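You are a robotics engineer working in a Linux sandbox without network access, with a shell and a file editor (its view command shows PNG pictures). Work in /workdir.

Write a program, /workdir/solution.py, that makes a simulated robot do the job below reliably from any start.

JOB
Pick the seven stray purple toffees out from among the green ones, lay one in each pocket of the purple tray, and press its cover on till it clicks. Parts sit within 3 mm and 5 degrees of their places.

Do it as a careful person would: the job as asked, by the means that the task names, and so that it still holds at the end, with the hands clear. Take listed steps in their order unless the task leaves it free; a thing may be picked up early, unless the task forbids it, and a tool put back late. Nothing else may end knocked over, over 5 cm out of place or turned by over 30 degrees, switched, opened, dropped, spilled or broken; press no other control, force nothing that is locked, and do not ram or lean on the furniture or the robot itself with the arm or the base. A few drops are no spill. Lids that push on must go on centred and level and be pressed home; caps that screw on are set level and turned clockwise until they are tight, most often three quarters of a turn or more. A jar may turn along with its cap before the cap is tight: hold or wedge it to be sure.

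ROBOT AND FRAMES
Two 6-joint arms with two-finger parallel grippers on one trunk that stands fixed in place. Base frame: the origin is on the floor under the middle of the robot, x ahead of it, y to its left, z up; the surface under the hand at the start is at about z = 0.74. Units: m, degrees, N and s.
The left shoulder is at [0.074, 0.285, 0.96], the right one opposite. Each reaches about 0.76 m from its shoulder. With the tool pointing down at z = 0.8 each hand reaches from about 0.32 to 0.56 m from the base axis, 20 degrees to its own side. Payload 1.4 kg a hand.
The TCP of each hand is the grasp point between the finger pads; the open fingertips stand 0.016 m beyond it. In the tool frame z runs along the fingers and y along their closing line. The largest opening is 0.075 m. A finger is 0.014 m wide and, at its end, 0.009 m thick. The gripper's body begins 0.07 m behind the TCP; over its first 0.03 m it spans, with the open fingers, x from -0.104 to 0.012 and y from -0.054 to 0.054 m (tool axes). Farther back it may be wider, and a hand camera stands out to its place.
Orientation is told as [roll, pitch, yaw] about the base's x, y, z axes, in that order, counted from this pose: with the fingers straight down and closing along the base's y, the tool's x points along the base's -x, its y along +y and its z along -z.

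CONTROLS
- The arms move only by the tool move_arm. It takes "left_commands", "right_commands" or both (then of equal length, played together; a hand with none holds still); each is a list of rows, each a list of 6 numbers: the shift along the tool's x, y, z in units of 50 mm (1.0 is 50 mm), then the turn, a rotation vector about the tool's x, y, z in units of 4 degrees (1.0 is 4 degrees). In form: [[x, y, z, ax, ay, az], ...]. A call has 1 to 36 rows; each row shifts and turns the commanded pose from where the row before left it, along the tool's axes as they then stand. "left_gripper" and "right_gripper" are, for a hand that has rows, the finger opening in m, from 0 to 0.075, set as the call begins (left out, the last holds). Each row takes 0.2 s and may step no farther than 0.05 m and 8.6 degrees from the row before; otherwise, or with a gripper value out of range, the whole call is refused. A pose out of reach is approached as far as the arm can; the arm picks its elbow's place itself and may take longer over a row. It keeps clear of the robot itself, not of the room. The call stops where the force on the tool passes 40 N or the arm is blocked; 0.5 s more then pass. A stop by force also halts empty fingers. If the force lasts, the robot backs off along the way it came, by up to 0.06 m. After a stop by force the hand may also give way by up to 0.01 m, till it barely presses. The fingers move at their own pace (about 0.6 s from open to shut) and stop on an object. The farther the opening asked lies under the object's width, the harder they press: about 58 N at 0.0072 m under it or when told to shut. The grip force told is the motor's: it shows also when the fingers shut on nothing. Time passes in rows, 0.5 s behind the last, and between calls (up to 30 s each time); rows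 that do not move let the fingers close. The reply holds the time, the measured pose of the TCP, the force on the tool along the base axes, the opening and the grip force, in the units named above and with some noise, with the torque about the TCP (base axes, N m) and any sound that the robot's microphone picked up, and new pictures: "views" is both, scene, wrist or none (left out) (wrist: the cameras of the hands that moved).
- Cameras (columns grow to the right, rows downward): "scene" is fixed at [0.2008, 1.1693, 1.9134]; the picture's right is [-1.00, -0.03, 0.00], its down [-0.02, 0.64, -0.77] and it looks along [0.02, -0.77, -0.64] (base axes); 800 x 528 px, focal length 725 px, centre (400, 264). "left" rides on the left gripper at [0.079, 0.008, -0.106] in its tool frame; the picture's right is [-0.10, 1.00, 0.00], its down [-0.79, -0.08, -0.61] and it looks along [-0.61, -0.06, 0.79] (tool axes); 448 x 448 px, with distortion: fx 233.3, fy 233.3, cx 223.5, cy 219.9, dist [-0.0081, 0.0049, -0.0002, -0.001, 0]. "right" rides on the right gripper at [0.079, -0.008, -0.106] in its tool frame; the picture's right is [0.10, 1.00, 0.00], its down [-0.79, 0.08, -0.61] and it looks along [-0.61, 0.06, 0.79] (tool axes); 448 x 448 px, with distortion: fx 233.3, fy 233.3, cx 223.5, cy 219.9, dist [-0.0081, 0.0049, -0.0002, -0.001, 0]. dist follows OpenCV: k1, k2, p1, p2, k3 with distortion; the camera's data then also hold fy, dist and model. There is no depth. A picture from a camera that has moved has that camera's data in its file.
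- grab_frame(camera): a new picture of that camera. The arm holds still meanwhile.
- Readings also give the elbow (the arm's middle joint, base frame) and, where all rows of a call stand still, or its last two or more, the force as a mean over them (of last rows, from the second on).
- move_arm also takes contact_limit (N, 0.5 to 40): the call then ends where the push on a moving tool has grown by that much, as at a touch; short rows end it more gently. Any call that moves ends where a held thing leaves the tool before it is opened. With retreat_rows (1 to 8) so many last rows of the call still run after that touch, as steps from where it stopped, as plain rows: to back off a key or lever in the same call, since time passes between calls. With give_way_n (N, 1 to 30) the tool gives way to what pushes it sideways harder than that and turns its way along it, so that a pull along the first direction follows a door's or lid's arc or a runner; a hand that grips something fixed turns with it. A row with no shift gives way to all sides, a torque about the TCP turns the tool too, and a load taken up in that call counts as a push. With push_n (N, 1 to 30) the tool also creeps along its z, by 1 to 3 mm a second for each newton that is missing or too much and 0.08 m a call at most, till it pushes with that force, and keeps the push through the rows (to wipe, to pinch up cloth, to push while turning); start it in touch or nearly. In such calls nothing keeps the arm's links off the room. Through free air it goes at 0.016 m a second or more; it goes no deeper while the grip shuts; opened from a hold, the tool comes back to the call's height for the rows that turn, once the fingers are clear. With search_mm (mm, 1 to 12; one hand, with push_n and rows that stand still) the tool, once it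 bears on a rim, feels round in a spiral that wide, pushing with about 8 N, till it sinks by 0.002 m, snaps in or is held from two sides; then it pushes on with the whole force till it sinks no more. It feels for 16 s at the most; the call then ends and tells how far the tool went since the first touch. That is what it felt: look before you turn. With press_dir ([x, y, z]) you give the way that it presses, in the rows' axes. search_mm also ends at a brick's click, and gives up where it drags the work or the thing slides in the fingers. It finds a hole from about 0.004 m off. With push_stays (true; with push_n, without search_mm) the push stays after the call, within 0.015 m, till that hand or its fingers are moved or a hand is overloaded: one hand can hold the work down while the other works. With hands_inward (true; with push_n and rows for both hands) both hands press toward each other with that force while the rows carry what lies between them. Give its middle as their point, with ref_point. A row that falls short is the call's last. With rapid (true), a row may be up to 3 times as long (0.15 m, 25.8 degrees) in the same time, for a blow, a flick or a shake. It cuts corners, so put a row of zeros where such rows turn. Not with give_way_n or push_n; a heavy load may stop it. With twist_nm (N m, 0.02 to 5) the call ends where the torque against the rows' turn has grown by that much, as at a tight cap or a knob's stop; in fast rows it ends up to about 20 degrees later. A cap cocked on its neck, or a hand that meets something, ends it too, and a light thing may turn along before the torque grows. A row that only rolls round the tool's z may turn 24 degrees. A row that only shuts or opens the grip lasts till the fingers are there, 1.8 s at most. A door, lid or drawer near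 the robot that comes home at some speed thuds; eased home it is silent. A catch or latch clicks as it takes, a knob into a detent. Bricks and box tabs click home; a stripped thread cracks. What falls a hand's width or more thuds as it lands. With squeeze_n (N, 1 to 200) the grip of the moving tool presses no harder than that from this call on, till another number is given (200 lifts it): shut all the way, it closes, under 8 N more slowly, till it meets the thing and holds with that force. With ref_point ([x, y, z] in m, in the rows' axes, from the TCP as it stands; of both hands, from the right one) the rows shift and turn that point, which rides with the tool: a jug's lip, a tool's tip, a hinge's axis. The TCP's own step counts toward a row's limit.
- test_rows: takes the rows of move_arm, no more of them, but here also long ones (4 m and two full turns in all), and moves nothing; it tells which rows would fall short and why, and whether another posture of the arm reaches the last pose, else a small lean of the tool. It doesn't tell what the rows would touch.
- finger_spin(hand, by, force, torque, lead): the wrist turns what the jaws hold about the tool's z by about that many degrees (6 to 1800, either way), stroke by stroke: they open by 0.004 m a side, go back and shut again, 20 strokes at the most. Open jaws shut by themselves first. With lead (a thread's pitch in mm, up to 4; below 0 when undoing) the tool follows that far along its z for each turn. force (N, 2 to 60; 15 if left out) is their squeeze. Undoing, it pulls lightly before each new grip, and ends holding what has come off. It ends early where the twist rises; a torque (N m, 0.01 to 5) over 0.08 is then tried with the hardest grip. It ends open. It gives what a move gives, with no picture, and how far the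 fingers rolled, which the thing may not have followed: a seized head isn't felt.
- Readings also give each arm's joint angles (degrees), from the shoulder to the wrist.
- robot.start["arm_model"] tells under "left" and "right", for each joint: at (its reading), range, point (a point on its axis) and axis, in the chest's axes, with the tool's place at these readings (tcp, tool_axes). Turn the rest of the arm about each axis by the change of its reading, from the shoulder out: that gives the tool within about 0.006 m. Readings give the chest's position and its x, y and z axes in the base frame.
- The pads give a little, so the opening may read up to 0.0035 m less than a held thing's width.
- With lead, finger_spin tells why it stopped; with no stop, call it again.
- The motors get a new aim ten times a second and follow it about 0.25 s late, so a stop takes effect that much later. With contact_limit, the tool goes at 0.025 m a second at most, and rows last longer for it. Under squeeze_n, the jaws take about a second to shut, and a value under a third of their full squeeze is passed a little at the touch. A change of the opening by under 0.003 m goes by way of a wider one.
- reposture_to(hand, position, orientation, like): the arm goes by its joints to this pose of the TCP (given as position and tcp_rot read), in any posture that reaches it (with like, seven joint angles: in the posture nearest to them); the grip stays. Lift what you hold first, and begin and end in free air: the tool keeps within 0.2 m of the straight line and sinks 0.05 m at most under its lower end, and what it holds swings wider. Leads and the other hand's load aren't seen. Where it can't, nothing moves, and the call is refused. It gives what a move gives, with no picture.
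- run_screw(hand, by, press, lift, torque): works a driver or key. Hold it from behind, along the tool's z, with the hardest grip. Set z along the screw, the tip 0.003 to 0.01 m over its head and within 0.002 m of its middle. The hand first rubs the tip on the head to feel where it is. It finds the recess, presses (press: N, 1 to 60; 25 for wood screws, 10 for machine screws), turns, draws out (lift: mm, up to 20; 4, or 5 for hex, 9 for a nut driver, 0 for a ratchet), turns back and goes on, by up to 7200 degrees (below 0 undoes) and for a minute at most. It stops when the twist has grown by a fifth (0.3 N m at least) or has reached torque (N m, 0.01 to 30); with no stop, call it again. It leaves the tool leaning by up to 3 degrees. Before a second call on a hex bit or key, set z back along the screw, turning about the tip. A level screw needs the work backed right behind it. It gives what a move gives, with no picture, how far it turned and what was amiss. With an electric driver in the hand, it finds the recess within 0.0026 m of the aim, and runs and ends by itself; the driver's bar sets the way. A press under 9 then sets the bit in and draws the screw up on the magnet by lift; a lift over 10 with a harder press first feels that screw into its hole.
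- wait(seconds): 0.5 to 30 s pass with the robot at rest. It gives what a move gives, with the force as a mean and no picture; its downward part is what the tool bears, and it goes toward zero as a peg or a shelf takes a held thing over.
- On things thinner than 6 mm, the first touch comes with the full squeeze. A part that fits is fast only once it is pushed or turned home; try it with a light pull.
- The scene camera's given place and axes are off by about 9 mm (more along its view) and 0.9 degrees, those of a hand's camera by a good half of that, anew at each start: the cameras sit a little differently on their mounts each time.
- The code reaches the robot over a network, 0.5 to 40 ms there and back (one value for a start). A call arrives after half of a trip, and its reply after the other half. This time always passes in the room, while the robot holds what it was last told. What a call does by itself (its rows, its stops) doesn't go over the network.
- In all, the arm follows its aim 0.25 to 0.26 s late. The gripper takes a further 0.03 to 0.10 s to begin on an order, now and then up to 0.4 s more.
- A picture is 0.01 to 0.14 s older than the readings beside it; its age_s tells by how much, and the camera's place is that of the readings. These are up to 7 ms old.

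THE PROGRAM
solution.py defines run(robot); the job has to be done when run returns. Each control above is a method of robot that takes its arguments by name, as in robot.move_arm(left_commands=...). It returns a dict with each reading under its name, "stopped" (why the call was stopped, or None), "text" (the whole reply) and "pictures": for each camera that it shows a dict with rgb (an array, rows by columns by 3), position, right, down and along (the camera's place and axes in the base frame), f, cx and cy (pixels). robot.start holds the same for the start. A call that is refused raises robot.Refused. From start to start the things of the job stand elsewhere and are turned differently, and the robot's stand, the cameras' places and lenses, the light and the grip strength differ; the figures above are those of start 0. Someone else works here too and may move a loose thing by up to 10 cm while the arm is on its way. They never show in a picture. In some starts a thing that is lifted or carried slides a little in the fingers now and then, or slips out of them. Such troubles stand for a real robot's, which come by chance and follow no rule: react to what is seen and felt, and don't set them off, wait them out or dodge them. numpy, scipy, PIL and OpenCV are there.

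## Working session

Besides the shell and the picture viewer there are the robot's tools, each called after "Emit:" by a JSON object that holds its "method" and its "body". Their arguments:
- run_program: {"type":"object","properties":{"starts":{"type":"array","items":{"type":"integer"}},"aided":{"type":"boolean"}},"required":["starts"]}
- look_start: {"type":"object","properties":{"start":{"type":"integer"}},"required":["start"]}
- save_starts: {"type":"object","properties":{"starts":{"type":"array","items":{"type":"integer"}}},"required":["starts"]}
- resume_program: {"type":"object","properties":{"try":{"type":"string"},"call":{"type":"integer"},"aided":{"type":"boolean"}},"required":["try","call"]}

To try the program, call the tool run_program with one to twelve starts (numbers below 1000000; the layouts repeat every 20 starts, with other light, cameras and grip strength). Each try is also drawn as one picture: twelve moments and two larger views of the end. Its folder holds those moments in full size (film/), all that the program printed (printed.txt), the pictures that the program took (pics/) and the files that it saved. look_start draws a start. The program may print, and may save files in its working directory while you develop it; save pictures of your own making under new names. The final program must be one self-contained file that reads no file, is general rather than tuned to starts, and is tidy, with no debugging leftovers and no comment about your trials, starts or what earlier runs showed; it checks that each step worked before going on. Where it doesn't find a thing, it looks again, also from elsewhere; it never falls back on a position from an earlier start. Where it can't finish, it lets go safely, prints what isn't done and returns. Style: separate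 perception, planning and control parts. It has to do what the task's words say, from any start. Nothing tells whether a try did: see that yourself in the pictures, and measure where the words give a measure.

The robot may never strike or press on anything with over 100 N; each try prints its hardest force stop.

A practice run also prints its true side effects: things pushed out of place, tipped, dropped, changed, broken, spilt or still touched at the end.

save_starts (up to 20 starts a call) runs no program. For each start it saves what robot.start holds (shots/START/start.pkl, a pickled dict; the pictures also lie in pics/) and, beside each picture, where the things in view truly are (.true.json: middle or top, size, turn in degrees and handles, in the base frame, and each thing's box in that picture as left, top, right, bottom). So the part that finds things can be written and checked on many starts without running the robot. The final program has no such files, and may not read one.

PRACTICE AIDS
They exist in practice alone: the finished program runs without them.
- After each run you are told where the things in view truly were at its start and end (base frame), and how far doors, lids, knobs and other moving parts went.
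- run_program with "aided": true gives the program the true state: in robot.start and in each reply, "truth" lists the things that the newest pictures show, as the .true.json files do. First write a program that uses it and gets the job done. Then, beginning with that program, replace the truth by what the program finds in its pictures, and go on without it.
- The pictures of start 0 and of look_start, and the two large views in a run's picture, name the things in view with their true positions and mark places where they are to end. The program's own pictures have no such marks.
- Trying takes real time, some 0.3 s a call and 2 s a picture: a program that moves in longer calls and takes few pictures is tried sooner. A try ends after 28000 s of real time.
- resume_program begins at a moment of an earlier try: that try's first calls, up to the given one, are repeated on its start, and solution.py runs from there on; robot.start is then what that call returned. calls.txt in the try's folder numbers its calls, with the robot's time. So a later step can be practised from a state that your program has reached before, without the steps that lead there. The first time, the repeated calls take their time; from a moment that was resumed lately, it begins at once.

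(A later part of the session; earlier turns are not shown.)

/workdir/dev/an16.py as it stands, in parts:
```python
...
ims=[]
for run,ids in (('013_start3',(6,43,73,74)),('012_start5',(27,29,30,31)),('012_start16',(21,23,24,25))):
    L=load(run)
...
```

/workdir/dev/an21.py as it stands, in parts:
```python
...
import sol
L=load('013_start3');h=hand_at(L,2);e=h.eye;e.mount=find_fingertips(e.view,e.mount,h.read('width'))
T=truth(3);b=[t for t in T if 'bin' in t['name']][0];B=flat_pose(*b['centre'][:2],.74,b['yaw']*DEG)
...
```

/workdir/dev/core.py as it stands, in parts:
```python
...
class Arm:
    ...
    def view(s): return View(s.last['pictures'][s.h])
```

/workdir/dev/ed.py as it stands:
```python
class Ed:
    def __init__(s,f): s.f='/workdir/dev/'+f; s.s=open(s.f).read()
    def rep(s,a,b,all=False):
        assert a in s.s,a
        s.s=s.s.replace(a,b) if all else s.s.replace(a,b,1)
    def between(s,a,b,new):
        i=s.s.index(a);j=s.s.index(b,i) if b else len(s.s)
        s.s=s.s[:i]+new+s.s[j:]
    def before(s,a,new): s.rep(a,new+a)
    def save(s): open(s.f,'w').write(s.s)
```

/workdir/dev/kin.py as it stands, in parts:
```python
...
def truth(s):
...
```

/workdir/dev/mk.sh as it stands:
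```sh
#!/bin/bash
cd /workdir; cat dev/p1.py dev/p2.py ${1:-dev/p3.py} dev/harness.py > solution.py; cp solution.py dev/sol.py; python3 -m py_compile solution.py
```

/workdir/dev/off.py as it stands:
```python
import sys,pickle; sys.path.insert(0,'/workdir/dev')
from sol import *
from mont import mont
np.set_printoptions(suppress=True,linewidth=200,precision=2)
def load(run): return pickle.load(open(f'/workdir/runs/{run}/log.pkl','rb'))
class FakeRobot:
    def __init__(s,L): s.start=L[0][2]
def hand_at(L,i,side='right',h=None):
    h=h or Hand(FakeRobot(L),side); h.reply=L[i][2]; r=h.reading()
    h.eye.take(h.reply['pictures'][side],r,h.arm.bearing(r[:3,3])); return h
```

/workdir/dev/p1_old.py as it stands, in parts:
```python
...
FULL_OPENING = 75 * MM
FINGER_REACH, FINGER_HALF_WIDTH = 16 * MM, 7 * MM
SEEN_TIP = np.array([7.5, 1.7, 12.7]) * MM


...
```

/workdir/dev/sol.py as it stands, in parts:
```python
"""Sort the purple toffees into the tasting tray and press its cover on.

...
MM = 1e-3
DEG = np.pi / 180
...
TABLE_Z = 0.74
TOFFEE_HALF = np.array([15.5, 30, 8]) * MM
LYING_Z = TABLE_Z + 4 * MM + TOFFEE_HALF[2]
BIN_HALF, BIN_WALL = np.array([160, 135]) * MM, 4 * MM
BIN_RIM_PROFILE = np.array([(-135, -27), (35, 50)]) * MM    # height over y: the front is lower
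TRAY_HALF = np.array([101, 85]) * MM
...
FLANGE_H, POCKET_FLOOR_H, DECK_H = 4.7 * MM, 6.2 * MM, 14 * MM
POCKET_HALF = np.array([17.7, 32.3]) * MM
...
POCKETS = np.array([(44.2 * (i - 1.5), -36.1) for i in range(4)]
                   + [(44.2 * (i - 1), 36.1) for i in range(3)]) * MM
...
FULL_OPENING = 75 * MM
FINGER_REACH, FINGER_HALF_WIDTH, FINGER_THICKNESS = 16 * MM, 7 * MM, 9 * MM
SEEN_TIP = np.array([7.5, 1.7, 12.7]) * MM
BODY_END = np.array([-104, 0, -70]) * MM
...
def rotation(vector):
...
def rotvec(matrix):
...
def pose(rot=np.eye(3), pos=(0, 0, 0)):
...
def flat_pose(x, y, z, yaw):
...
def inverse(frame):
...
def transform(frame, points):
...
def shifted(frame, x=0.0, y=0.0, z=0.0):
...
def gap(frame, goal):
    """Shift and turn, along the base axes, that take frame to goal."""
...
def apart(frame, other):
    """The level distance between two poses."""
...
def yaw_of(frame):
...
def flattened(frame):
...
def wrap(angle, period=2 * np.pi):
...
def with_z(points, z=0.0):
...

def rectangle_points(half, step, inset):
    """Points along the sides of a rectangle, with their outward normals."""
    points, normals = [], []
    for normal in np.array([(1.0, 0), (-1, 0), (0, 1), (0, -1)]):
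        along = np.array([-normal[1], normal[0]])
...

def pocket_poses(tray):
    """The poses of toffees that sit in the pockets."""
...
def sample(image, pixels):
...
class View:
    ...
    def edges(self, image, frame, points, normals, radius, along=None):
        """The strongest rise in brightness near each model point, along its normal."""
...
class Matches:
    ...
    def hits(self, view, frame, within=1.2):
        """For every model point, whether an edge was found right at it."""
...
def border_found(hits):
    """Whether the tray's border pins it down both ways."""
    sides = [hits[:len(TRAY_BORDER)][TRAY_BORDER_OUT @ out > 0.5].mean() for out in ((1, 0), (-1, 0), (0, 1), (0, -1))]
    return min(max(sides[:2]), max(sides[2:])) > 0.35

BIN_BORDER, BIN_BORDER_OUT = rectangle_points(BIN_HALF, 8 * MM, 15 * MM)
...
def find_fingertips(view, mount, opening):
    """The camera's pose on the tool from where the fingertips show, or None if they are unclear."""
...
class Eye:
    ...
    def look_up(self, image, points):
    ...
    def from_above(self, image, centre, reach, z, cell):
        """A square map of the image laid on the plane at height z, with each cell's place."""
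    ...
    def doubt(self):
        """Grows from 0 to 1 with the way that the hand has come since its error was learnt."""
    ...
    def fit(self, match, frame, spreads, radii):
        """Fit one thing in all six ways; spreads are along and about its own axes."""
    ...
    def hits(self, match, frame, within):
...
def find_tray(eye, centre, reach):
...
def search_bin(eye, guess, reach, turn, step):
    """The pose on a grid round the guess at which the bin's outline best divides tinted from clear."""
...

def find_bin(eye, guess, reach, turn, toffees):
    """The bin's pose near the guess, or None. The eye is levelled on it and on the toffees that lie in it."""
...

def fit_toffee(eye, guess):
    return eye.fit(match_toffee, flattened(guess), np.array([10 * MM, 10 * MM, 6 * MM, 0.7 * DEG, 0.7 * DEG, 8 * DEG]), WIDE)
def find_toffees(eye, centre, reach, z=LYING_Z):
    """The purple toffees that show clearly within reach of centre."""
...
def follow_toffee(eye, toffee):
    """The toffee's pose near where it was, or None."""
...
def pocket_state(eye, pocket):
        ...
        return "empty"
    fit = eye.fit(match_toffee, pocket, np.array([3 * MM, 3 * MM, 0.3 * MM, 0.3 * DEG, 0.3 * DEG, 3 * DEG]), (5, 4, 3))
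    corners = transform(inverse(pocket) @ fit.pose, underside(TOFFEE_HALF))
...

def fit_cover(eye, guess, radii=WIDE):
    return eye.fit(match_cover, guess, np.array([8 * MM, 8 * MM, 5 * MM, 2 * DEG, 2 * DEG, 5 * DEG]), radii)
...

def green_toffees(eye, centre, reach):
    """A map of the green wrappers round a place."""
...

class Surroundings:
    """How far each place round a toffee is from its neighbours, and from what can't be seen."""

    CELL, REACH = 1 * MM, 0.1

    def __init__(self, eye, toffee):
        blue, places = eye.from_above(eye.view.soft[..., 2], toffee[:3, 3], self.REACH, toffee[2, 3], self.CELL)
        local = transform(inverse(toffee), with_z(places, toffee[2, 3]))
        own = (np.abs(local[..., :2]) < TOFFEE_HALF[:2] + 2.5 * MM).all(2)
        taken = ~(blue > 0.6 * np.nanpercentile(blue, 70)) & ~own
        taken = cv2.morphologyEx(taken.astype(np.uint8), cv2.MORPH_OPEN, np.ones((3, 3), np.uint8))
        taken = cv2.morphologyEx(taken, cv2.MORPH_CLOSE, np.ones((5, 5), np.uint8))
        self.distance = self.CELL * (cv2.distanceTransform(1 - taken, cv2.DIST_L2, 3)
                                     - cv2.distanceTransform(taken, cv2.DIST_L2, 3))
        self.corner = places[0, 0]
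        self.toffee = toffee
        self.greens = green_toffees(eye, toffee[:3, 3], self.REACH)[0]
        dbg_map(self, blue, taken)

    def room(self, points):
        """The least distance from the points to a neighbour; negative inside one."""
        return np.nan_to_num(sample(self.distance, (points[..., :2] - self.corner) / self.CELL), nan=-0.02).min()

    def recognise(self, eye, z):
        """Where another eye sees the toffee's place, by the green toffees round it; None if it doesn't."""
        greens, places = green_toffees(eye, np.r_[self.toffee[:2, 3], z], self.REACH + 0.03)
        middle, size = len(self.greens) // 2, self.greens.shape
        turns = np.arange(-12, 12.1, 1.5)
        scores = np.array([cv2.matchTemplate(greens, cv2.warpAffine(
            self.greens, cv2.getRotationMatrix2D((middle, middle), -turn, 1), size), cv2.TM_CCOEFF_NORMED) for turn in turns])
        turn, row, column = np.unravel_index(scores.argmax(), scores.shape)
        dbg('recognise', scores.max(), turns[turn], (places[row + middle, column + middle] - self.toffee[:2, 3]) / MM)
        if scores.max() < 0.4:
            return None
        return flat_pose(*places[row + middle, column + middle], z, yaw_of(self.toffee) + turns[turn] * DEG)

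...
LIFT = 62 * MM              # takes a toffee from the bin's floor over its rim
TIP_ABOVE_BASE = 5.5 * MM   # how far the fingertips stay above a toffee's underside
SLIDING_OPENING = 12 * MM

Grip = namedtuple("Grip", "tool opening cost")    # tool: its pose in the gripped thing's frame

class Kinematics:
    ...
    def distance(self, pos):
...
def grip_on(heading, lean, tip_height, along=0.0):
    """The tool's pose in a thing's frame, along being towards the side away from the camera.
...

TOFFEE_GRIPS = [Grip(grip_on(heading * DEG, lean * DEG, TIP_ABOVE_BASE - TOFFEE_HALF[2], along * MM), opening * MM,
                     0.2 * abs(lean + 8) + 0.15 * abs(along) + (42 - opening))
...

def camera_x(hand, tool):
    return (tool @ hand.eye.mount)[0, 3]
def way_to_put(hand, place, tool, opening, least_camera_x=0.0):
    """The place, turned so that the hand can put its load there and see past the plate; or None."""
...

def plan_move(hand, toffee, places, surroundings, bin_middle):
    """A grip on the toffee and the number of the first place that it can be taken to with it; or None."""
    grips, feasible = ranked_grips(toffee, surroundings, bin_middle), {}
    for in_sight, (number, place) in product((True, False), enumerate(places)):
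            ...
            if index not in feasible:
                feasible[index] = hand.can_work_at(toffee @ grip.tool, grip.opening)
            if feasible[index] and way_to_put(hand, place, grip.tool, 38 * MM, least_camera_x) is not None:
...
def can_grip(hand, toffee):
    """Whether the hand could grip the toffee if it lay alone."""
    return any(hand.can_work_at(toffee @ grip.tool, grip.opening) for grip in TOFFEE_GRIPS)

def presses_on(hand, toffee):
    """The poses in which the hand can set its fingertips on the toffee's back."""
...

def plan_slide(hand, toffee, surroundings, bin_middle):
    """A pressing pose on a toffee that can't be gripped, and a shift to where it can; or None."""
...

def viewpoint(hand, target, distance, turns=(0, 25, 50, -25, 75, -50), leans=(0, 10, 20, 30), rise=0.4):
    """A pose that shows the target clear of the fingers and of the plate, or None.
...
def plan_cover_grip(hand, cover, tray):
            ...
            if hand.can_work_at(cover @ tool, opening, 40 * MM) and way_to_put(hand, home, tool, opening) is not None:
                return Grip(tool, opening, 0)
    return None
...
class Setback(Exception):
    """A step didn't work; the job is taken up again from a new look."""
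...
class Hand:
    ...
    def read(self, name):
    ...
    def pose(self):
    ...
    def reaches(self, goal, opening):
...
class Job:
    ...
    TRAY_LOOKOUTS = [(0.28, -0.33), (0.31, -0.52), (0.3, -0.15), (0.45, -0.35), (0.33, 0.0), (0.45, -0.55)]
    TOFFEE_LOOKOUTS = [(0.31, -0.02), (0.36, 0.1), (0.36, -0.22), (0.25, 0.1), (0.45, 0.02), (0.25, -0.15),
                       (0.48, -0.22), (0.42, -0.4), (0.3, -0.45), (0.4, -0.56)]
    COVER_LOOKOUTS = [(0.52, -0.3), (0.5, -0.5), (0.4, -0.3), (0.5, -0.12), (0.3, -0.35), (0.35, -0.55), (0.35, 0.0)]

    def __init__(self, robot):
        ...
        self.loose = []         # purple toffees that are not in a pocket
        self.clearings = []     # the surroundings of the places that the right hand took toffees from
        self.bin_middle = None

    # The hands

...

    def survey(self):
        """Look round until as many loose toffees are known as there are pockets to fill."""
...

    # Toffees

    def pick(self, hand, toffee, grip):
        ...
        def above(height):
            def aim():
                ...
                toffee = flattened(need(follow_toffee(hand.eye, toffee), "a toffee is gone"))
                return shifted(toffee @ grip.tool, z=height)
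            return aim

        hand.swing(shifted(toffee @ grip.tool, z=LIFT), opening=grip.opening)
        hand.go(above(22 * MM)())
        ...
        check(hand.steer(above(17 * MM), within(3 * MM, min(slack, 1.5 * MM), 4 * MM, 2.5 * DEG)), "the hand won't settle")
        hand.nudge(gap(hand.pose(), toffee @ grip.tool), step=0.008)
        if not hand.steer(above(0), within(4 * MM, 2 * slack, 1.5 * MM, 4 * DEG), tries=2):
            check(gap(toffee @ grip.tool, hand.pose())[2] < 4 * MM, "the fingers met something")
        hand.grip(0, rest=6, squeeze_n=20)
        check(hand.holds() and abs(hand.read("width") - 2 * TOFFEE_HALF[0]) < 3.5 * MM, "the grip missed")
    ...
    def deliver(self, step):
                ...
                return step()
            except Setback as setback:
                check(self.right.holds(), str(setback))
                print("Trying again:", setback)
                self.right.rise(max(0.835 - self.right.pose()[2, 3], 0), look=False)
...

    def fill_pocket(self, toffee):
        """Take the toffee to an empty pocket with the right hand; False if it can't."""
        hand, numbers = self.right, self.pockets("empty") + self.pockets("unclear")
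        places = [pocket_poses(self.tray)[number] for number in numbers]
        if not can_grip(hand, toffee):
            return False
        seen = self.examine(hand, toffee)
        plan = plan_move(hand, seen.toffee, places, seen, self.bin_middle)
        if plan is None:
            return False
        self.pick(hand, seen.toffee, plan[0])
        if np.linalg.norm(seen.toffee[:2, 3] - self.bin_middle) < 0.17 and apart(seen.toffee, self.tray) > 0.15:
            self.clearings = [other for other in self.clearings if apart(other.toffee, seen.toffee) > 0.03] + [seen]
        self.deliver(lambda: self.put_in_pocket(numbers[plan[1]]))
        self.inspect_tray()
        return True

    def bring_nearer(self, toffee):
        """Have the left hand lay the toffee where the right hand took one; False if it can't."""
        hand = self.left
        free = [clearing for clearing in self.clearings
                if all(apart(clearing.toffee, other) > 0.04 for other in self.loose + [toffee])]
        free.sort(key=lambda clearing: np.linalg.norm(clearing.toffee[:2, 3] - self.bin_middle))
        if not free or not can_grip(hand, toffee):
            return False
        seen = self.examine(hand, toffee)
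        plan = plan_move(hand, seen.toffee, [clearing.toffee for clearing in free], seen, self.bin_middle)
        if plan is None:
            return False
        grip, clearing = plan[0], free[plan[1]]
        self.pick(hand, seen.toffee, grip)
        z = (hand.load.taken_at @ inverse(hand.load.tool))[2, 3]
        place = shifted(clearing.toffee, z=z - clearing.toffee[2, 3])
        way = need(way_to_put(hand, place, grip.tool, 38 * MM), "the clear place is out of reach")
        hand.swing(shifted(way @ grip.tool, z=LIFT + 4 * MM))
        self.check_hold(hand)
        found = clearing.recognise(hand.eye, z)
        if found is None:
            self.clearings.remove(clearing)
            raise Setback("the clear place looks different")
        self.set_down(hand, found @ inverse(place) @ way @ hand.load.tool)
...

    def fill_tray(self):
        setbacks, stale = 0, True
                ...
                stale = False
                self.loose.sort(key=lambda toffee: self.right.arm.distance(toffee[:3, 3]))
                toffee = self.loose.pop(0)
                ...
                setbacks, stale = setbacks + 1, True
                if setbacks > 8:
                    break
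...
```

```bash
cd /workdir
cd dev; cat > /tmp/e.py <<'E'
import sys; sys.path.insert(0,'/workdir/dev')
from ed import Ed
e=Ed('p1.py')
e.rep('''FINGER_REACH, FINGER_HALF_WIDTH, FINGER_THICKNESS = 16 * MM, 7 * MM, 9 * MM
''','''FINGER_REACH, FINGER_HALF_WIDTH = 16 * MM, 7 * MM
FINGER_STEPS = ((-7, 7, 9, 16), (-34, 7, 14, 4), (-42, 7, 22, -13))    # in mm: from x, to x, thickness, end z
''')
e.before('def pocket_poses(tray):','''def beyond(frame, half, points):
    """How far the points lie outside a rectangle; negative inside it."""
    return (np.abs(transform(inverse(frame), points)[..., :2]) - half).max(-1)


''')
e.rep('''    return min(max(sides[:2]), max(sides[2:])) > 0.35''','''    return min(max(sides[:2]), max(sides[2:])) > 0.25 and hits.sum() >= 50''')
e.between('def find_bin(','def fit_toffee(','''def find_bin(eye, guess, reach, turn, believable=lambda hits: hits.sum() >= 12):
    """The bin's pose near the guess, or None. The eye is levelled on it and on the toffees that lie in it."""
    for step, test in ((10 * MM, np.any), (4 * MM, believable)):
        guess = search_bin(eye, guess, reach, turn, step)
        things, camera = [(match_bin, guess)], eye.camera()[:3, 3]
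        for toffee in find_toffees(eye, guess[:3, 3], 0.19):
            if toffee[2, 3] < LYING_Z + 2.5 * step and beyond(guess, BIN_HALF, toffee[:3, 3]) < 0:
                ray = toffee[:3, 3] - camera
                things.append((match_toffee, flat_pose(*(camera + ray * (LYING_Z - camera[2]) / ray[2]), yaw_of(toffee))))
        guess, reach, turn = eye.level(things, test, max(eye.doubt(), 1)), 28 * MM, 4 * DEG
        if guess is None:
            break
    return guess


def three_walls(hits):
    return hits.sum() >= 24 and sum(hits[BIN_BORDER_OUT @ out > 0.5].sum() >= 4 for out in SIDES) >= 3


''')
e.rep('for out in ((1, 0), (-1, 0), (0, 1), (0, -1))]','for out in SIDES]')
e.rep('for normal in np.array([(1.0, 0), (-1, 0), (0, 1), (0, -1)]):','for normal in SIDES:')
e.before('def rectangle_points(','''SIDES = np.array([(1.0, 0), (-1, 0), (0, 1), (0, -1)])


''')
e.between('    fit = eye.fit(match_toffee, pocket, np.array([3 * MM','def fit_cover(','''    rim = with_z(rectangle_points(POCKET_HALF + 3 * MM, 2 * MM, 0)[0], DECK_H - POCKET_FLOOR_H - TOFFEE_HALF[2])
    deck = eye.look_up(eye.view.soft[..., 2], transform(pocket, rim))
    covered = deck < 0.45 * np.nanmedian(deck)
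    dbg('pocket', bare.mean(), covered.sum(), np.nanmin(deck) / np.nanmedian(deck), np.isfinite(deck).mean())
    return "filled" if bare.mean() < 0.3 and covered.sum() <= 1 and np.isfinite(deck).mean() > 0.7 else "unclear"


''')
e.between('def green_toffees(','','''class Surroundings:
    """What is in the fingers' way round a place: toffees, whatever can't be seen, the bin's walls and the tray."""

    CELL, TOFFEE_TOP_Z = 1 * MM, LYING_Z + TOFFEE_HALF[2] + 1 * MM

    def __init__(self, eye, bin_pose, tray, centre, reach, toffee=None):
        blue, places = eye.from_above(eye.view.soft[..., 2], centre, reach, LYING_Z, self.CELL)
        taken = ~(blue > 0.6 * np.nanpercentile(blue, 70))
        if toffee is not None:
            camera = eye.camera()[:3, 3]
            at_its_height = camera + (with_z(places, LYING_Z) - camera) * (toffee[2, 3] - camera[2]) / (LYING_Z - camera[2])
            taken &= beyond(toffee, TOFFEE_HALF[:2], at_its_height) > 2.5 * MM
        taken = cv2.morphologyEx(taken.astype(np.uint8), cv2.MORPH_OPEN, np.ones((3, 3), np.uint8))
        taken = cv2.morphologyEx(taken, cv2.MORPH_CLOSE, np.ones((5, 5), np.uint8))
        self.distance = self.CELL * (cv2.distanceTransform(1 - taken, cv2.DIST_L2, 3)
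                                     - cv2.distanceTransform(taken, cv2.DIST_L2, 3))
        self.corner, self.bin, self.tray, self.toffee = places[0, 0], bin_pose, tray, toffee
        self.in_bin = beyond(bin_pose, BIN_HALF, centre) < 0
        dbg_map(self, blue, taken)

    def from_toffees(self, points):
        level = np.nan_to_num(sample(self.distance, (points[..., :2] - self.corner) / self.CELL), nan=-0.02)
        return np.maximum(level, points[..., 2] - self.TOFFEE_TOP_Z).min(-1)

    def from_walls(self, points):
        outside = beyond(self.bin, BIN_HALF, points)
        rim = TABLE_Z + np.interp(transform(inverse(self.bin), points)[..., 1], *BIN_RIM_PROFILE)
        wall = np.maximum(-outside - BIN_WALL if self.in_bin else outside, points[..., 2] - rim)
        tray = np.maximum(beyond(self.tray, TRAY_HALF, points), points[..., 2] - TABLE_Z - DECK_H)
        return np.minimum(wall, tray).min(-1)

    def room(self, points):
        """The least distance from the points to anything; negative inside it."""
        return np.minimum(self.from_toffees(points), self.from_walls(points))
''')
e.save()

e=Ed('p2.py')
e.rep('''Grip = namedtuple("Grip", "tool opening cost")    # tool: its pose in the gripped thing's frame''',
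'''# The tool's pose in the thing's frame as it grips, and as it comes down, which is tilted next to a wall.
Grip = namedtuple("Grip", "tool entry opening cost")''')
e.between('TOFFEE_GRIPS = ','def camera_x(','''def toffee_grips():
    for heading, lean, along, opening in product((90, -90), (-15, -10, -5, 0, 8), range(-15, 16, 5), (42, 37)):
        tool = grip_on(heading * DEG, lean * DEG, TIP_ABOVE_BASE - TOFFEE_HALF[2], along * MM)
        yield Grip(tool, tool, opening * MM, 0.2 * abs(lean + 8) + 0.15 * abs(along) + (42 - opening))


TOFFEE_GRIPS = sorted(toffee_grips(), key=lambda grip: grip.cost)
FINGER_EDGES = np.array([(x, y, z) for first, last, thickness, z in FINGER_STEPS
                         for x in np.linspace(first, last, (last - first) // 7 + 1) for y in (0, thickness)]) * MM


def finger_points(tool, opening):
    """Points on the fingers' lower edges."""
    one = FINGER_EDGES + (0, opening / 2, 0)
    return transform(tool, np.vstack([one, one * (1, -1, 1)]))


def tilted(grip, tilt):
    """The grip with an entry that is tilted sideways about the fingertips."""
    if tilt == 0:
        return grip
    pivot = pose(pos=(0, 0, FINGER_REACH - 5 * MM))
    entry = grip.tool @ pivot @ pose(rotation([tilt, 0, 0])) @ inverse(pivot)
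    lowest = finger_points(entry, grip.opening)[:, 2].min() + TOFFEE_HALF[2]
    return grip._replace(entry=shifted(entry, z=max(2 * MM - lowest, 0)), cost=grip.cost + 0.4 * abs(tilt) / DEG)


def ranked_grips(toffee, surroundings, wanted_room=5 * MM):
    """Grips whose fingers fit between the neighbours, best first; the hand should stay over the bin."""
    ranked = []
    for upright in TOFFEE_GRIPS:
        overhang = beyond(surroundings.bin, BIN_HALF, transform(toffee @ upright.tool, BODY_END)) * surroundings.in_bin
        best = -np.inf
        for tilt in (0, 8, -8, 15, -15):
            grip = tilted(upright, tilt * DEG)
            points = finger_points(toffee @ grip.entry, grip.opening)
            wall = surroundings.from_walls(points)
            room = min(wall, surroundings.from_toffees(points))
            if room > 1 * MM and wall > best + 1 * MM:
                ranked.append(grip._replace(cost=grip.cost + (4 * max(wanted_room - room, 0) + 0.3 * max(overhang, 0)) / MM))
            best = max(best, wall)
            if best > wanted_room:
                break
    return sorted(ranked, key=lambda grip: grip.cost)


def can_take(hand, toffee, grip):
    return hand.can_work_at(toffee @ grip.entry, grip.opening) and (
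        grip.entry is grip.tool or hand.can_work_at(toffee @ grip.tool, 35 * MM))


''')
e.rep('def plan_move(hand, toffee, places, surroundings, bin_middle):','def plan_move(hand, toffee, grips, places):')
e.rep('grips, feasible = ranked_grips(toffee, surroundings, bin_middle), {}','feasible = {}')
e.rep('feasible[index] = hand.can_work_at(toffee @ grip.tool, grip.opening)','feasible[index] = can_take(hand, toffee, grip)')
e.rep('return any(hand.can_work_at(toffee @ grip.tool, grip.opening) for grip in TOFFEE_GRIPS)','return any(can_take(hand, toffee, grip) for grip in TOFFEE_GRIPS)')
e.between('def plan_slide(','def viewpoint(','''TOFFEE_FOOT = with_z(np.vstack([rectangle_points(TOFFEE_HALF[:2], 6 * MM, 1 * MM)[0], [(0, 0), (0, 0.015), (0, -0.015)]]))


def plan_slide(hand, surroundings):
    """A pressing pose on a toffee that can't be gripped, and a shift to where it can; or None."""
    toffee, shifts = surroundings.toffee, []
    foot = transform(toffee, TOFFEE_FOOT)
    for shift in np.array(list(product(range(-40, 41, 5), range(-40, 41, 5), (0,)))) * MM:
        swept = foot + shift * np.array([0.33, 0.66, 1])[:, None, None]
        pushed = -surroundings.from_toffees(swept).min()
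        if pushed < 8 * MM and surroundings.from_walls(swept[-1]) > 2 * MM and np.linalg.norm(shift) >= 10 * MM:
            shifts.append((np.linalg.norm(shift) + 4 * max(pushed + 2 * MM, 0), *shift[:2]))
    presses = [press for press in presses_on(hand, toffee) if surroundings.room(finger_points(press, SLIDING_OPENING)) > 1 * MM]
    for _, x, y in sorted(shifts):
        there = shifted(toffee, x, y)
        ends = [press for press in presses if hand.reaches(shifted(press, x, y), SLIDING_OPENING)
                and surroundings.from_walls(finger_points(shifted(press, x, y), SLIDING_OPENING)) > 1 * MM]
        if ends and any(can_take(hand, shifted(there, x=-4 * MM), grip) for grip in ranked_grips(there, surroundings)[:40]):
            return ends[0], (x, y)
    return None


def clear_places(surroundings, taker, takers_bin):
    """The roomiest places in the bin, in its frame, from which the taker can grip a toffee with reach to spare."""
    grips = [grip_on(heading * DEG, -15 * DEG, TIP_ABOVE_BASE - TOFFEE_HALF[2]) for heading in (90, -90)]
    points = np.vstack([TOFFEE_FOOT, finger_points(grip_on(90 * DEG, 0, 0), 42 * MM) * (1, 0.5, 1) - (0, 0, 3 * MM)])
    spots = np.array(list(product(range(-105, 106, 5), range(-80, 81, 5), (0,)))) * MM
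    scored = []
    for yaw in np.arange(0, 180, 15) * DEG:
        place = flat_pose(0, 0, LYING_Z - TABLE_Z, yaw)
        rooms = surroundings.room(transform(surroundings.bin, transform(place, points) + spots[:, None]))
        for spot, room in zip(spots[rooms > 0], rooms[rooms > 0]):
            scored.append((min(room, 12 * MM) - 0.03 * taker.arm.distance(transform(takers_bin, spot)), shifted(place, *spot)))
    tried, places = [], []
    for _, place in sorted(scored, key=lambda pair: -pair[0]):
        if all(apart(place, other) > 20 * MM or abs(wrap(yaw_of(place) - yaw_of(other), np.pi)) > 40 * DEG for other in tried):
            tried.append(place)
            if any(all(taker.can_work_at(shifted(takers_bin @ place @ grip, x, y), 42 * MM)
                       for x, y in ((-0.015, 0), (0.01, 0.015))) for grip in grips):
                places.append(place)
        if len(places) == 8:
            break
    return places


''')
e.rep('return Grip(tool, opening, 0)','return Grip(tool, tool, opening, 0)')
e.save()

e=Ed('p3.py')
e.between('    TOFFEE_LOOKOUTS = ','    COVER_LOOKOUTS','''    LOOKOUTS = list(product((0.27, 0.42), (-0.55, -0.4, -0.25, -0.1, 0.05, 0.17)))
''')
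e.between('        self.clearings = []','    # The hands','''        self.misses = []        # where a grip failed
        self.bins = {}          # the bin's pose as each hand saw it last

''')
e.between('    def survey(self):','    # Toffees','''    def locate_bin(self):
        """Search for the bin, beginning where it was last seen or else beside the tray."""
        likely = self.bins.get(self.right, shifted(self.tray, 0.06, 0.32))[:2, 3]
        for x, y in [likely - (0, 0.04)] + sorted(self.LOOKOUTS, key=lambda spot: np.linalg.norm(spot - likely))[:8]:
            if self.look_at(self.right, (x, y, LYING_Z), 0.3, rise=0.25):
                found = find_bin(self.right.eye, flat_pose(x, y + 0.04, TABLE_Z, -90 * DEG), 0.15, 40 * DEG, three_walls)
                if found is not None:
                    self.bins[self.right] = found
                    return
        raise Setback("the bin is not to be seen")

    def follow_bin(self, hand, reach=50 * MM):
        """Bring the bin's pose up to date by the hand's newest picture; False if too little of it shows."""
        found = find_bin(hand.eye, self.bins.get(hand, self.bins[self.right]), reach, 8 * DEG)
        if found is not None:
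            self.bins[hand] = found
        return found is not None

    def survey(self):
        """Look into the bin, then farther round, until as many loose toffees are known as there are pockets to fill."""
        self.locate_bin()
        middle = self.bins[self.right][:3, 3]
        in_bin = [transform(self.bins[self.right], (x, y, 0))[:2] for x, y in ((-0.07, 0), (0.08, 0.04), (0.08, -0.05))]
        between = (middle[:2] + self.tray[:2, 3]) / 2
        self.note_toffees(find_toffees(self.right.eye, middle, 0.25))
        for x, y in in_bin + sorted(self.LOOKOUTS, key=lambda spot: np.linalg.norm(spot - between)):
            if len(self.loose) >= len(POCKETS) - self.states.count("filled"):
                break
            if self.look_at(self.right, (x, y, LYING_Z), 0.28, rise=0.33):
                self.note_toffees(find_toffees(self.right.eye, np.array([x, y]), 0.22))
        check(self.loose, "no more purple toffees are to be seen")

    def examine(self, hand, toffee):
        """A close look at a toffee and the room round it."""
        if hand in self.bins:
            toffee = self.bins[hand] @ inverse(self.bins[self.right]) @ toffee
        check(self.look_at(hand, toffee[:3, 3], 0.2, rise=0.36), "a toffee is out of reach")
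        if beyond(self.bins[self.right], BIN_HALF, toffee[:3, 3]) < 0.06:
            self.follow_bin(hand)
        found = find_toffees(hand.eye, toffee[:3, 3], 45 * MM, toffee[2, 3])
        check(found, "a toffee is gone")
        toffee = flattened(min(found, key=lambda other: apart(other, toffee)))
        return Surroundings(hand.eye, self.bins.get(hand, self.bins[self.right]), self.tray, toffee[:3, 3], 0.11, toffee)

    def failures_at(self, toffee):
        return sum(apart(toffee, miss) < 35 * MM for miss in self.misses)

    def plan(self, hand, toffee, places):
        """Examine the toffee; its pose, a grip and the number of the place to take it to, or None."""
        seen = self.examine(hand, toffee)
        grips = ranked_grips(seen.toffee, seen, (5 + 4 * self.failures_at(toffee)) * MM)
        move = plan_move(hand, seen.toffee, grips, places)
        dbg('plan', len(grips), None if move is None else (move[1], round(move[0].cost, 1), move[0].opening, (rotvec(move[0].tool[:3, :3].T @ move[0].entry[:3, :3]) / DEG).round(), seen.room(finger_points(seen.toffee @ move[0].entry, move[0].opening)).round(4)))
        return None if move is None else (seen.toffee, *move)

''')
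e.rep('return shifted(toffee @ grip.tool, z=height)\n            return aim\n\n        hand.swing(shifted(toffee @ grip.tool, z=LIFT), opening=grip.opening)',
      'return shifted(toffee @ grip.entry, z=height)\n            return aim\n\n        hand.swing(shifted(toffee @ grip.entry, z=LIFT), opening=grip.opening)')
e.between('        hand.nudge(gap(hand.pose(), toffee @ grip.tool), step=0.008)','        hand.grip(0, rest=6, squeeze_n=20)','''        hand.nudge(gap(hand.pose(), toffee @ grip.entry), step=0.008)
        if not hand.steer(above(0), within(4 * MM, 2 * slack, 1.5 * MM, 4 * DEG), tries=2):
            check(gap(toffee @ grip.entry, hand.pose())[2] < 4 * MM, "the fingers met something")
        if grip.entry is not grip.tool:
            hand.grip(33.5 * MM, rest=1, look=False)
            hand.nudge(gap(hand.pose(), toffee @ grip.tool), look=False)
''')
e.between('    def fill_pocket(self','    def fill_tray(','''    def fill_pocket(self, toffee):
        """Take the toffee to an empty pocket with the right hand; False if it can't."""
        hand, numbers = self.right, self.pockets("empty") + self.pockets("unclear")
        plan = can_grip(hand, toffee) and self.plan(hand, toffee, [pocket_poses(self.tray)[number] for number in numbers])
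        if not plan:
            return False
        self.pick(hand, *plan[:2])
        self.deliver(lambda: self.put_in_pocket(numbers[plan[2]]))
        self.inspect_tray()
        return True

    def bring_nearer(self, toffee):
        """Have the left hand lay the toffee on a clear place within the right hand's reach; False if it can't."""
        hand, right_bin = self.left, self.bins[self.right]
        if not can_grip(hand, toffee):
            return False
        middle = transform(right_bin, (0.03, 0, LYING_Z - TABLE_Z))
        check(self.look_at(hand, middle, 0.27, rise=0.42) and self.follow_bin(hand, 90 * MM), "the bin has moved")
        places = clear_places(Surroundings(hand.eye, self.bins[hand], self.tray, middle, 0.17), self.right, right_bin)
        dbg('places', [((p[:2, 3] / MM).round().tolist(), round(yaw_of(p) / DEG)) for p in places])
        plan = places and self.plan(hand, toffee, [self.bins[hand] @ place for place in places])
        if not plan:
            return False
        self.pick(hand, *plan[:2])
        way = need(way_to_put(hand, self.bins[hand] @ places[plan[2]], plan[1].tool, 38 * MM), "the clear place is out of reach")
        place = inverse(self.bins[hand]) @ way
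        hand.swing(shifted(way @ plan[1].tool, z=LIFT + 4 * MM))
        self.check_hold(hand)
        check(self.follow_bin(hand, 30 * MM), "the bin has moved")
        self.set_down(hand, self.bins[hand] @ place @ hand.load.tool)
        self.loose.append(right_bin @ place)
        return True

    def slide_free(self, hand, toffee):
        """Draw the toffee to where it can be gripped, with the fingertips on its back; False if the hand can't."""
        if not presses_on(hand, toffee):
            return False
        seen = self.examine(hand, toffee)
        plan = plan_slide(hand, seen)
        dbg('slide', plan and plan[1])
        if plan is None:
            return False
        press, shift = plan
        hand.swing(shifted(press, z=LIFT), opening=SLIDING_OPENING)
        found = flattened(need(follow_toffee(hand.eye, seen.toffee), "a toffee is gone"))
        press = found @ inverse(seen.toffee) @ press
        hand.go(shifted(press, z=12 * MM), look=False)
        hand.nudge(gap(hand.pose(), shifted(press, z=-6 * MM)), step=0.005, look=False)
        hand.nudge(np.r_[np.multiply(shift, 1 + 3 * MM / np.linalg.norm(shift)), 0, 0, 0, 0], step=0.004, look=False)
        hand.rise(LIFT, look=False)
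        self.loose.append(shifted(toffee, *shift))
        return True

    def move_on(self, toffee):
        """Take the toffee one step towards a pocket. After two failed grips, sliding it comes first."""
        grips = [lambda: self.fill_pocket(toffee), lambda: self.bring_nearer(toffee)]
        slides = [lambda: self.slide_free(self.right, toffee), lambda: self.slide_free(self.left, toffee)]
        failures = self.failures_at(toffee)
        try:
            steps = slides + grips if failures % 3 == 2 else grips + slides
            check(any(step() for step in steps), "there is no way to grip a toffee")
        except Setback:
            self.misses.append(toffee)
            raise
        if failures % 3 == 2:
            self.misses.append(toffee)

''')
e.between('                self.loose.sort(','            except Setback as setback:\n                self.recover(setback)\n                setbacks','''                self.loose.sort(key=lambda toffee: (self.failures_at(toffee), self.right.arm.distance(toffee[:3, 3])))
                dbg('NEXT', self.loose[0][:3, 3] / MM, yaw_of(self.loose[0]) / DEG)
                self.move_on(self.loose.pop(0))
''')
e.rep('if setbacks > 8:','if setbacks > 5:')
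e.save()
E
python3 /tmp/e.py && ./mk.sh && cat > an20.py <<'E'
from off import *
from kin import truth
import sol,time
for run,s,ids in (('013_start3',3,(6,7,8,9,24,43,58,73,10,25,44,59,74)),('012_start5',5,range(27,32)),('012_start16',16,range(21,26))):
  for fresh in (0,1):
    L=load(run);h=hand_at(L,2);e=h.eye;e.mount=find_fingertips(e.view,e.mount,h.read('width'))
    T=truth(s);b=[t for t in T if 'bin' in t['name']][0];B=flat_pose(*b['centre'][:2],.74,b['yaw']*DEG)
    TF=[flat_pose(*t['centre'],t['yaw']*DEG) for t in T if t['name']=='purple toffee']
    hand_at(L,4,h=h);find_tray(e,(.28,-.33),.2);err0=e.error.copy();lv=e.levelled_at;last=None
    for i in ids:
        hand_at(L,i,h=h);e.error,e.levelled_at=(np.zeros(3),None) if fresh else (err0.copy(),lv);t0=time.time()
        sol._tr.clear()
        if last is None: f=find_bin(e,flat_pose(.33,0.03,.74,-90*DEG),.15,40*DEG,three_walls)
        else: f=find_bin(e,last,.05,8*DEG)
        tr=[t for t in sol._tr if 'level' in t][-1].replace('   #','').replace('level match_bin','');dt=time.time()-t0
        if f is None: print(s,i,'NONE',tr);continue
        last=f if last is None else last;F=find_toffees(e,B[:3,3],.22)
        d=[]
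        for t in F:
            l=(inverse(f)@t)[:3,3];d.append(min([l-(inverse(B)@u)[:3,3] for u in TF],key=np.linalg.norm)/MM)
        print(s,i,fresh,tr,'| rel',np.mean(d,0).round(1) if d else '',np.abs(d).max().round(1) if d else '','%.1fs'%dt)
E
python3 an20.py
```

```text
3 6 0   5 [344.06 -41.77 740.  ] -90.05 64 136 [-2.58 -4.74 -3.67] True | rel [-0.   0.9 -2.4] 3.0 2.3s
3 7 0   3 [340.55 -41.1  740.  ] -89.5 48 136 [-2.99 -4.54 -0.91] True | rel [-0.7  1.5 -3.2] 3.5 0.8s
3 8 0   7 [354.23 -29.77 740.  ] -90.41 74 136 [-2.17 -4.64 -3.87] True | rel [-2.9  0.7 -2.7] 6.2 1.3s
3 9 0   5 [345.99 -41.25 740.  ] -89.87 70 136 [-2.39 -4.71 -2.97] True | rel [-0.3  0.9 -1.1] 2.8 1.3s
3 24 0   5 [348.28 -30.82 740.  ] -90.04 39 136 [-2.31 -4.76 -2.83] True | rel [-2.4  0.6 -1.8] 4.6 1.7s
3 43 0   5 [340.97 -45.58 740.  ] -90.02 41 136 [-2.3  -5.23 -3.75] True | rel [-0.2  1.5 -1.1] 3.0 1.6s
3 58 0   5 [341.29 -37.54 740.  ] -90.63 29 136 [-2.13 -5.38 -3.78] True | rel [-0.7  1.2 -1. ] 2.6 1.1s
3 73 0   4 [344.82 -25.9  740.  ] -90.52 46 136 [-2.05 -5.36 -2.17] True | rel [ 1.6  0.3 -0.8] 1.8 1.1s
3 10 0   4 [348.32 -45.53 740.  ] -90.22 48 136 [-0.94 -5.23 -6.55] True | rel [0.1 0.1 0.4] 1.8 1.2s
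3 25 0   4 [353.38 -31.59 740.  ] -91.1 38 136 [-2.27 -5.58 -9.6 ] True | rel [-1.4 -0.1 -1.4] 3.3 1.0s
3 44 0   5 [343.61 -45.79 740.  ] -89.91 31 136 [-1.44 -6.07 -7.11] True | rel [ 0.6  0.9 -0.1] 2.1 1.2s
3 59 0   3 [343.26 -38.79 740.  ] -90.27 39 136 [-2.45 -5.24 -7.67] True | rel [-0.9  0.7 -0.8] 1.4 1.0s
3 74 0   2 [351.88 -28.13 740.  ] -90.42 28 136 [-2.81 -3.79  0.65] True | rel [-0.5 -0.5  0. ] 0.5 0.7s
3 6 1   5 [343.94 -41.79 740.  ] -90.06 64 136 [-2.56 -4.71 -3.61] True | rel [-0.   0.9 -2.5] 3.1 2.1s
3 7 1   3 [340.25 -40.98 740.  ] -89.54 48 136 [-2.91 -4.53 -0.86] True | rel [-0.7  1.6 -3.2] 3.6 1.1s
3 8 1   7 [353.91 -29.67 740.  ] -90.42 74 136 [-2.12 -4.54 -3.81] True | rel [-3.   0.7 -2.6] 6.3 2.1s
3 9 1   5 [345.99 -41.25 740.  ] -89.87 70 136 [-2.39 -4.7  -2.96] True | rel [-0.3  0.9 -1. ] 2.8 1.6s
3 24 1   5 [348.18 -30.83 740.  ] -90.04 39 136 [-2.29 -4.71 -2.77] True | rel [-2.4  0.6 -1.7] 4.6 1.5s
3 43 1   5 [340.95 -45.6  740.  ] -90.02 41 136 [-2.31 -5.21 -3.73] True | rel [-0.2  1.5 -1.1] 3.0 1.5s
3 58 1   5 [344.41 -68.38 740.  ] -91.66 31 136 [-0.72 -4.32  4.92] True | rel [-32.8  -5.5   5.2] 34.5 1.0s
3 73 1   4 [344.82 -26.5  740.  ] -90.4 46 136 [-2.11 -5.18 -1.89] True | rel [ 1.   0.3 -0.9] 1.6 1.0s
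3 10 1   4 [348.24 -45.52 740.  ] -90.21 48 136 [-0.9  -5.2  -6.46] True | rel [0.1 0.1 0.3] 1.6 1.0s
3 25 1   4 [353.14 -31.61 740.  ] -91.08 40 136 [-2.24 -5.49 -9.47] True | rel [-1.5  0.1 -1.5] 3.3 0.9s
3 44 1   5 [343.57 -45.81 740.  ] -89.92 31 136 [-1.44 -6.05 -7.07] True | rel [ 0.6  0.9 -0.1] 2.1 1.0s
3 59 1   3 [343.12 -38.51 740.  ] -90.25 38 136 [-2.39 -5.22 -7.58] True | rel [-0.7  0.8 -0.8] 1.4 0.8s
3 74 1   2 [349.84 -39.62 740.  ] -89.31 28 136 [-5.34 -1.18 -1.37] True | rel [-6.1 -0.3  0.1] 6.1 0.7s
5 27 NONE   5 [321.11  65.57 740.  ] -83.54 51 136 [-1.84 -2.7  -3.59] False
5 28 0   7 [320.57  64.65 740.  ] -83.06 44 136 [-1.76 -1.97 -3.3 ] True | rel [-0.5  0.  -0.5] 4.2 3.0s
5 29 0   7 [321.27  68.76 740.  ] -83.26 37 136 [-1.37 -1.4  -3.18] True | rel [ 2.1 -0.2  0.2] 3.6 1.9s
5 30 0   5 [323.47  66.56 740.  ] -83.73 33 136 [-0.94 -1.71 -4.79] True | rel [1.6 1.2 0.2] 3.4 1.1s
5 31 0   5 [327.48  60.98 740.  ] -84.2 26 136 [-1.72 -2.38 -5.54] True | rel [-1.9 -0.4  0.1] 4.4 1.0s
5 27 NONE   5 [321.    65.52 740.  ] -83.52 51 136 [-1.82 -2.67 -3.56] False
5 28 1   7 [320.44  64.64 740.  ] -83.05 44 136 [-1.75 -1.95 -3.32] True | rel [-0.5  0.1 -0.5] 4.2 2.1s
5 29 1   7 [321.19  67.58 740.  ] -83.12 34 136 [-1.47 -1.28 -3.11] True | rel [ 1.1 -0.1  0. ] 2.5 1.4s
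5 30 1   5 [324.19  66.81 740.  ] -83.64 33 136 [-1.1  -1.72 -4.32] True | rel [1.8 0.6 0.4] 3.3 1.0s
5 31 1   5 [327.28  60.71 740.  ] -84.19 27 136 [-1.7  -2.34 -5.59] True | rel [-2.2 -0.3  0.1] 4.6 1.2s
16 21 0   6 [309.42  33.01 740.  ] -88.86 55 136 [ 0.08  1.82 -4.84] True | rel [ 0.1 -0.  -0.2] 1.4 1.8s
16 22 0   6 [306.08  33.01 740.  ] -88.58 37 136 [ 0.11  1.49 -4.36] True | rel [ 0.  -0.3  0.4] 2.6 1.5s
16 23 0   6 [306.05  33.27 740.  ] -88.32 37 136 [ 0.24  1.5  -4.69] True | rel [ 1.8 -0.7  0.9] 2.7 1.6s
16 24 0   5 [303.54  31.68 740.  ] -88.59 33 136 [ 0.39  1.3  -5.72] True | rel [-0.6 -0.1 -0. ] 1.2 1.1s
16 25 0   6 [303.59  31.06 740.  ] -89.1 41 136 [ 0.16  1.4  -6.36] True | rel [-1.4  1.2 -0.1] 2.8 1.5s
16 21 1   6 [309.43  33.02 740.  ] -88.86 55 136 [ 0.08  1.82 -4.84] True | rel [ 0.1 -0.  -0.2] 1.4 2.6s
16 22 1   6 [306.15  33.   740.  ] -88.58 37 136 [ 0.09  1.47 -4.36] True | rel [ 0.  -0.4  0.4] 2.6 1.8s
16 23 1   6 [306.55  33.86 740.  ] -88.28 39 136 [ 0.15  1.54 -4.05] True | rel [ 2.4 -1.1  1.3] 3.1 1.8s
16 24 1   5 [303.88  31.55 740.  ] -88.57 33 136 [ 0.29  1.26 -5.61] True | rel [-0.7 -0.3 -0. ] 1.3 1.5s
16 25 1   6 [303.69  31.02 740.  ] -89.08 41 136 [ 0.14  1.41 -6.32] True | rel [-1.4  1.1 -0.1] 2.7 1.5s
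```

```bash
cd /workdir/dev; python3 - <<'E'
from ed import Ed
e=Ed('p2.py')
e.rep("points = np.vstack([TOFFEE_FOOT, finger_points(grip_on(90 * DEG, 0, 0), 42 * MM) * (1, 0.5, 1) - (0, 0, 3 * MM)])",
"points = np.vstack([TOFFEE_FOOT, with_z(rectangle_points(np.array([30, 14]) * MM, 7 * MM, 0)[0])])")
e.save()
E
./mk.sh
```

```text
(no output)
```

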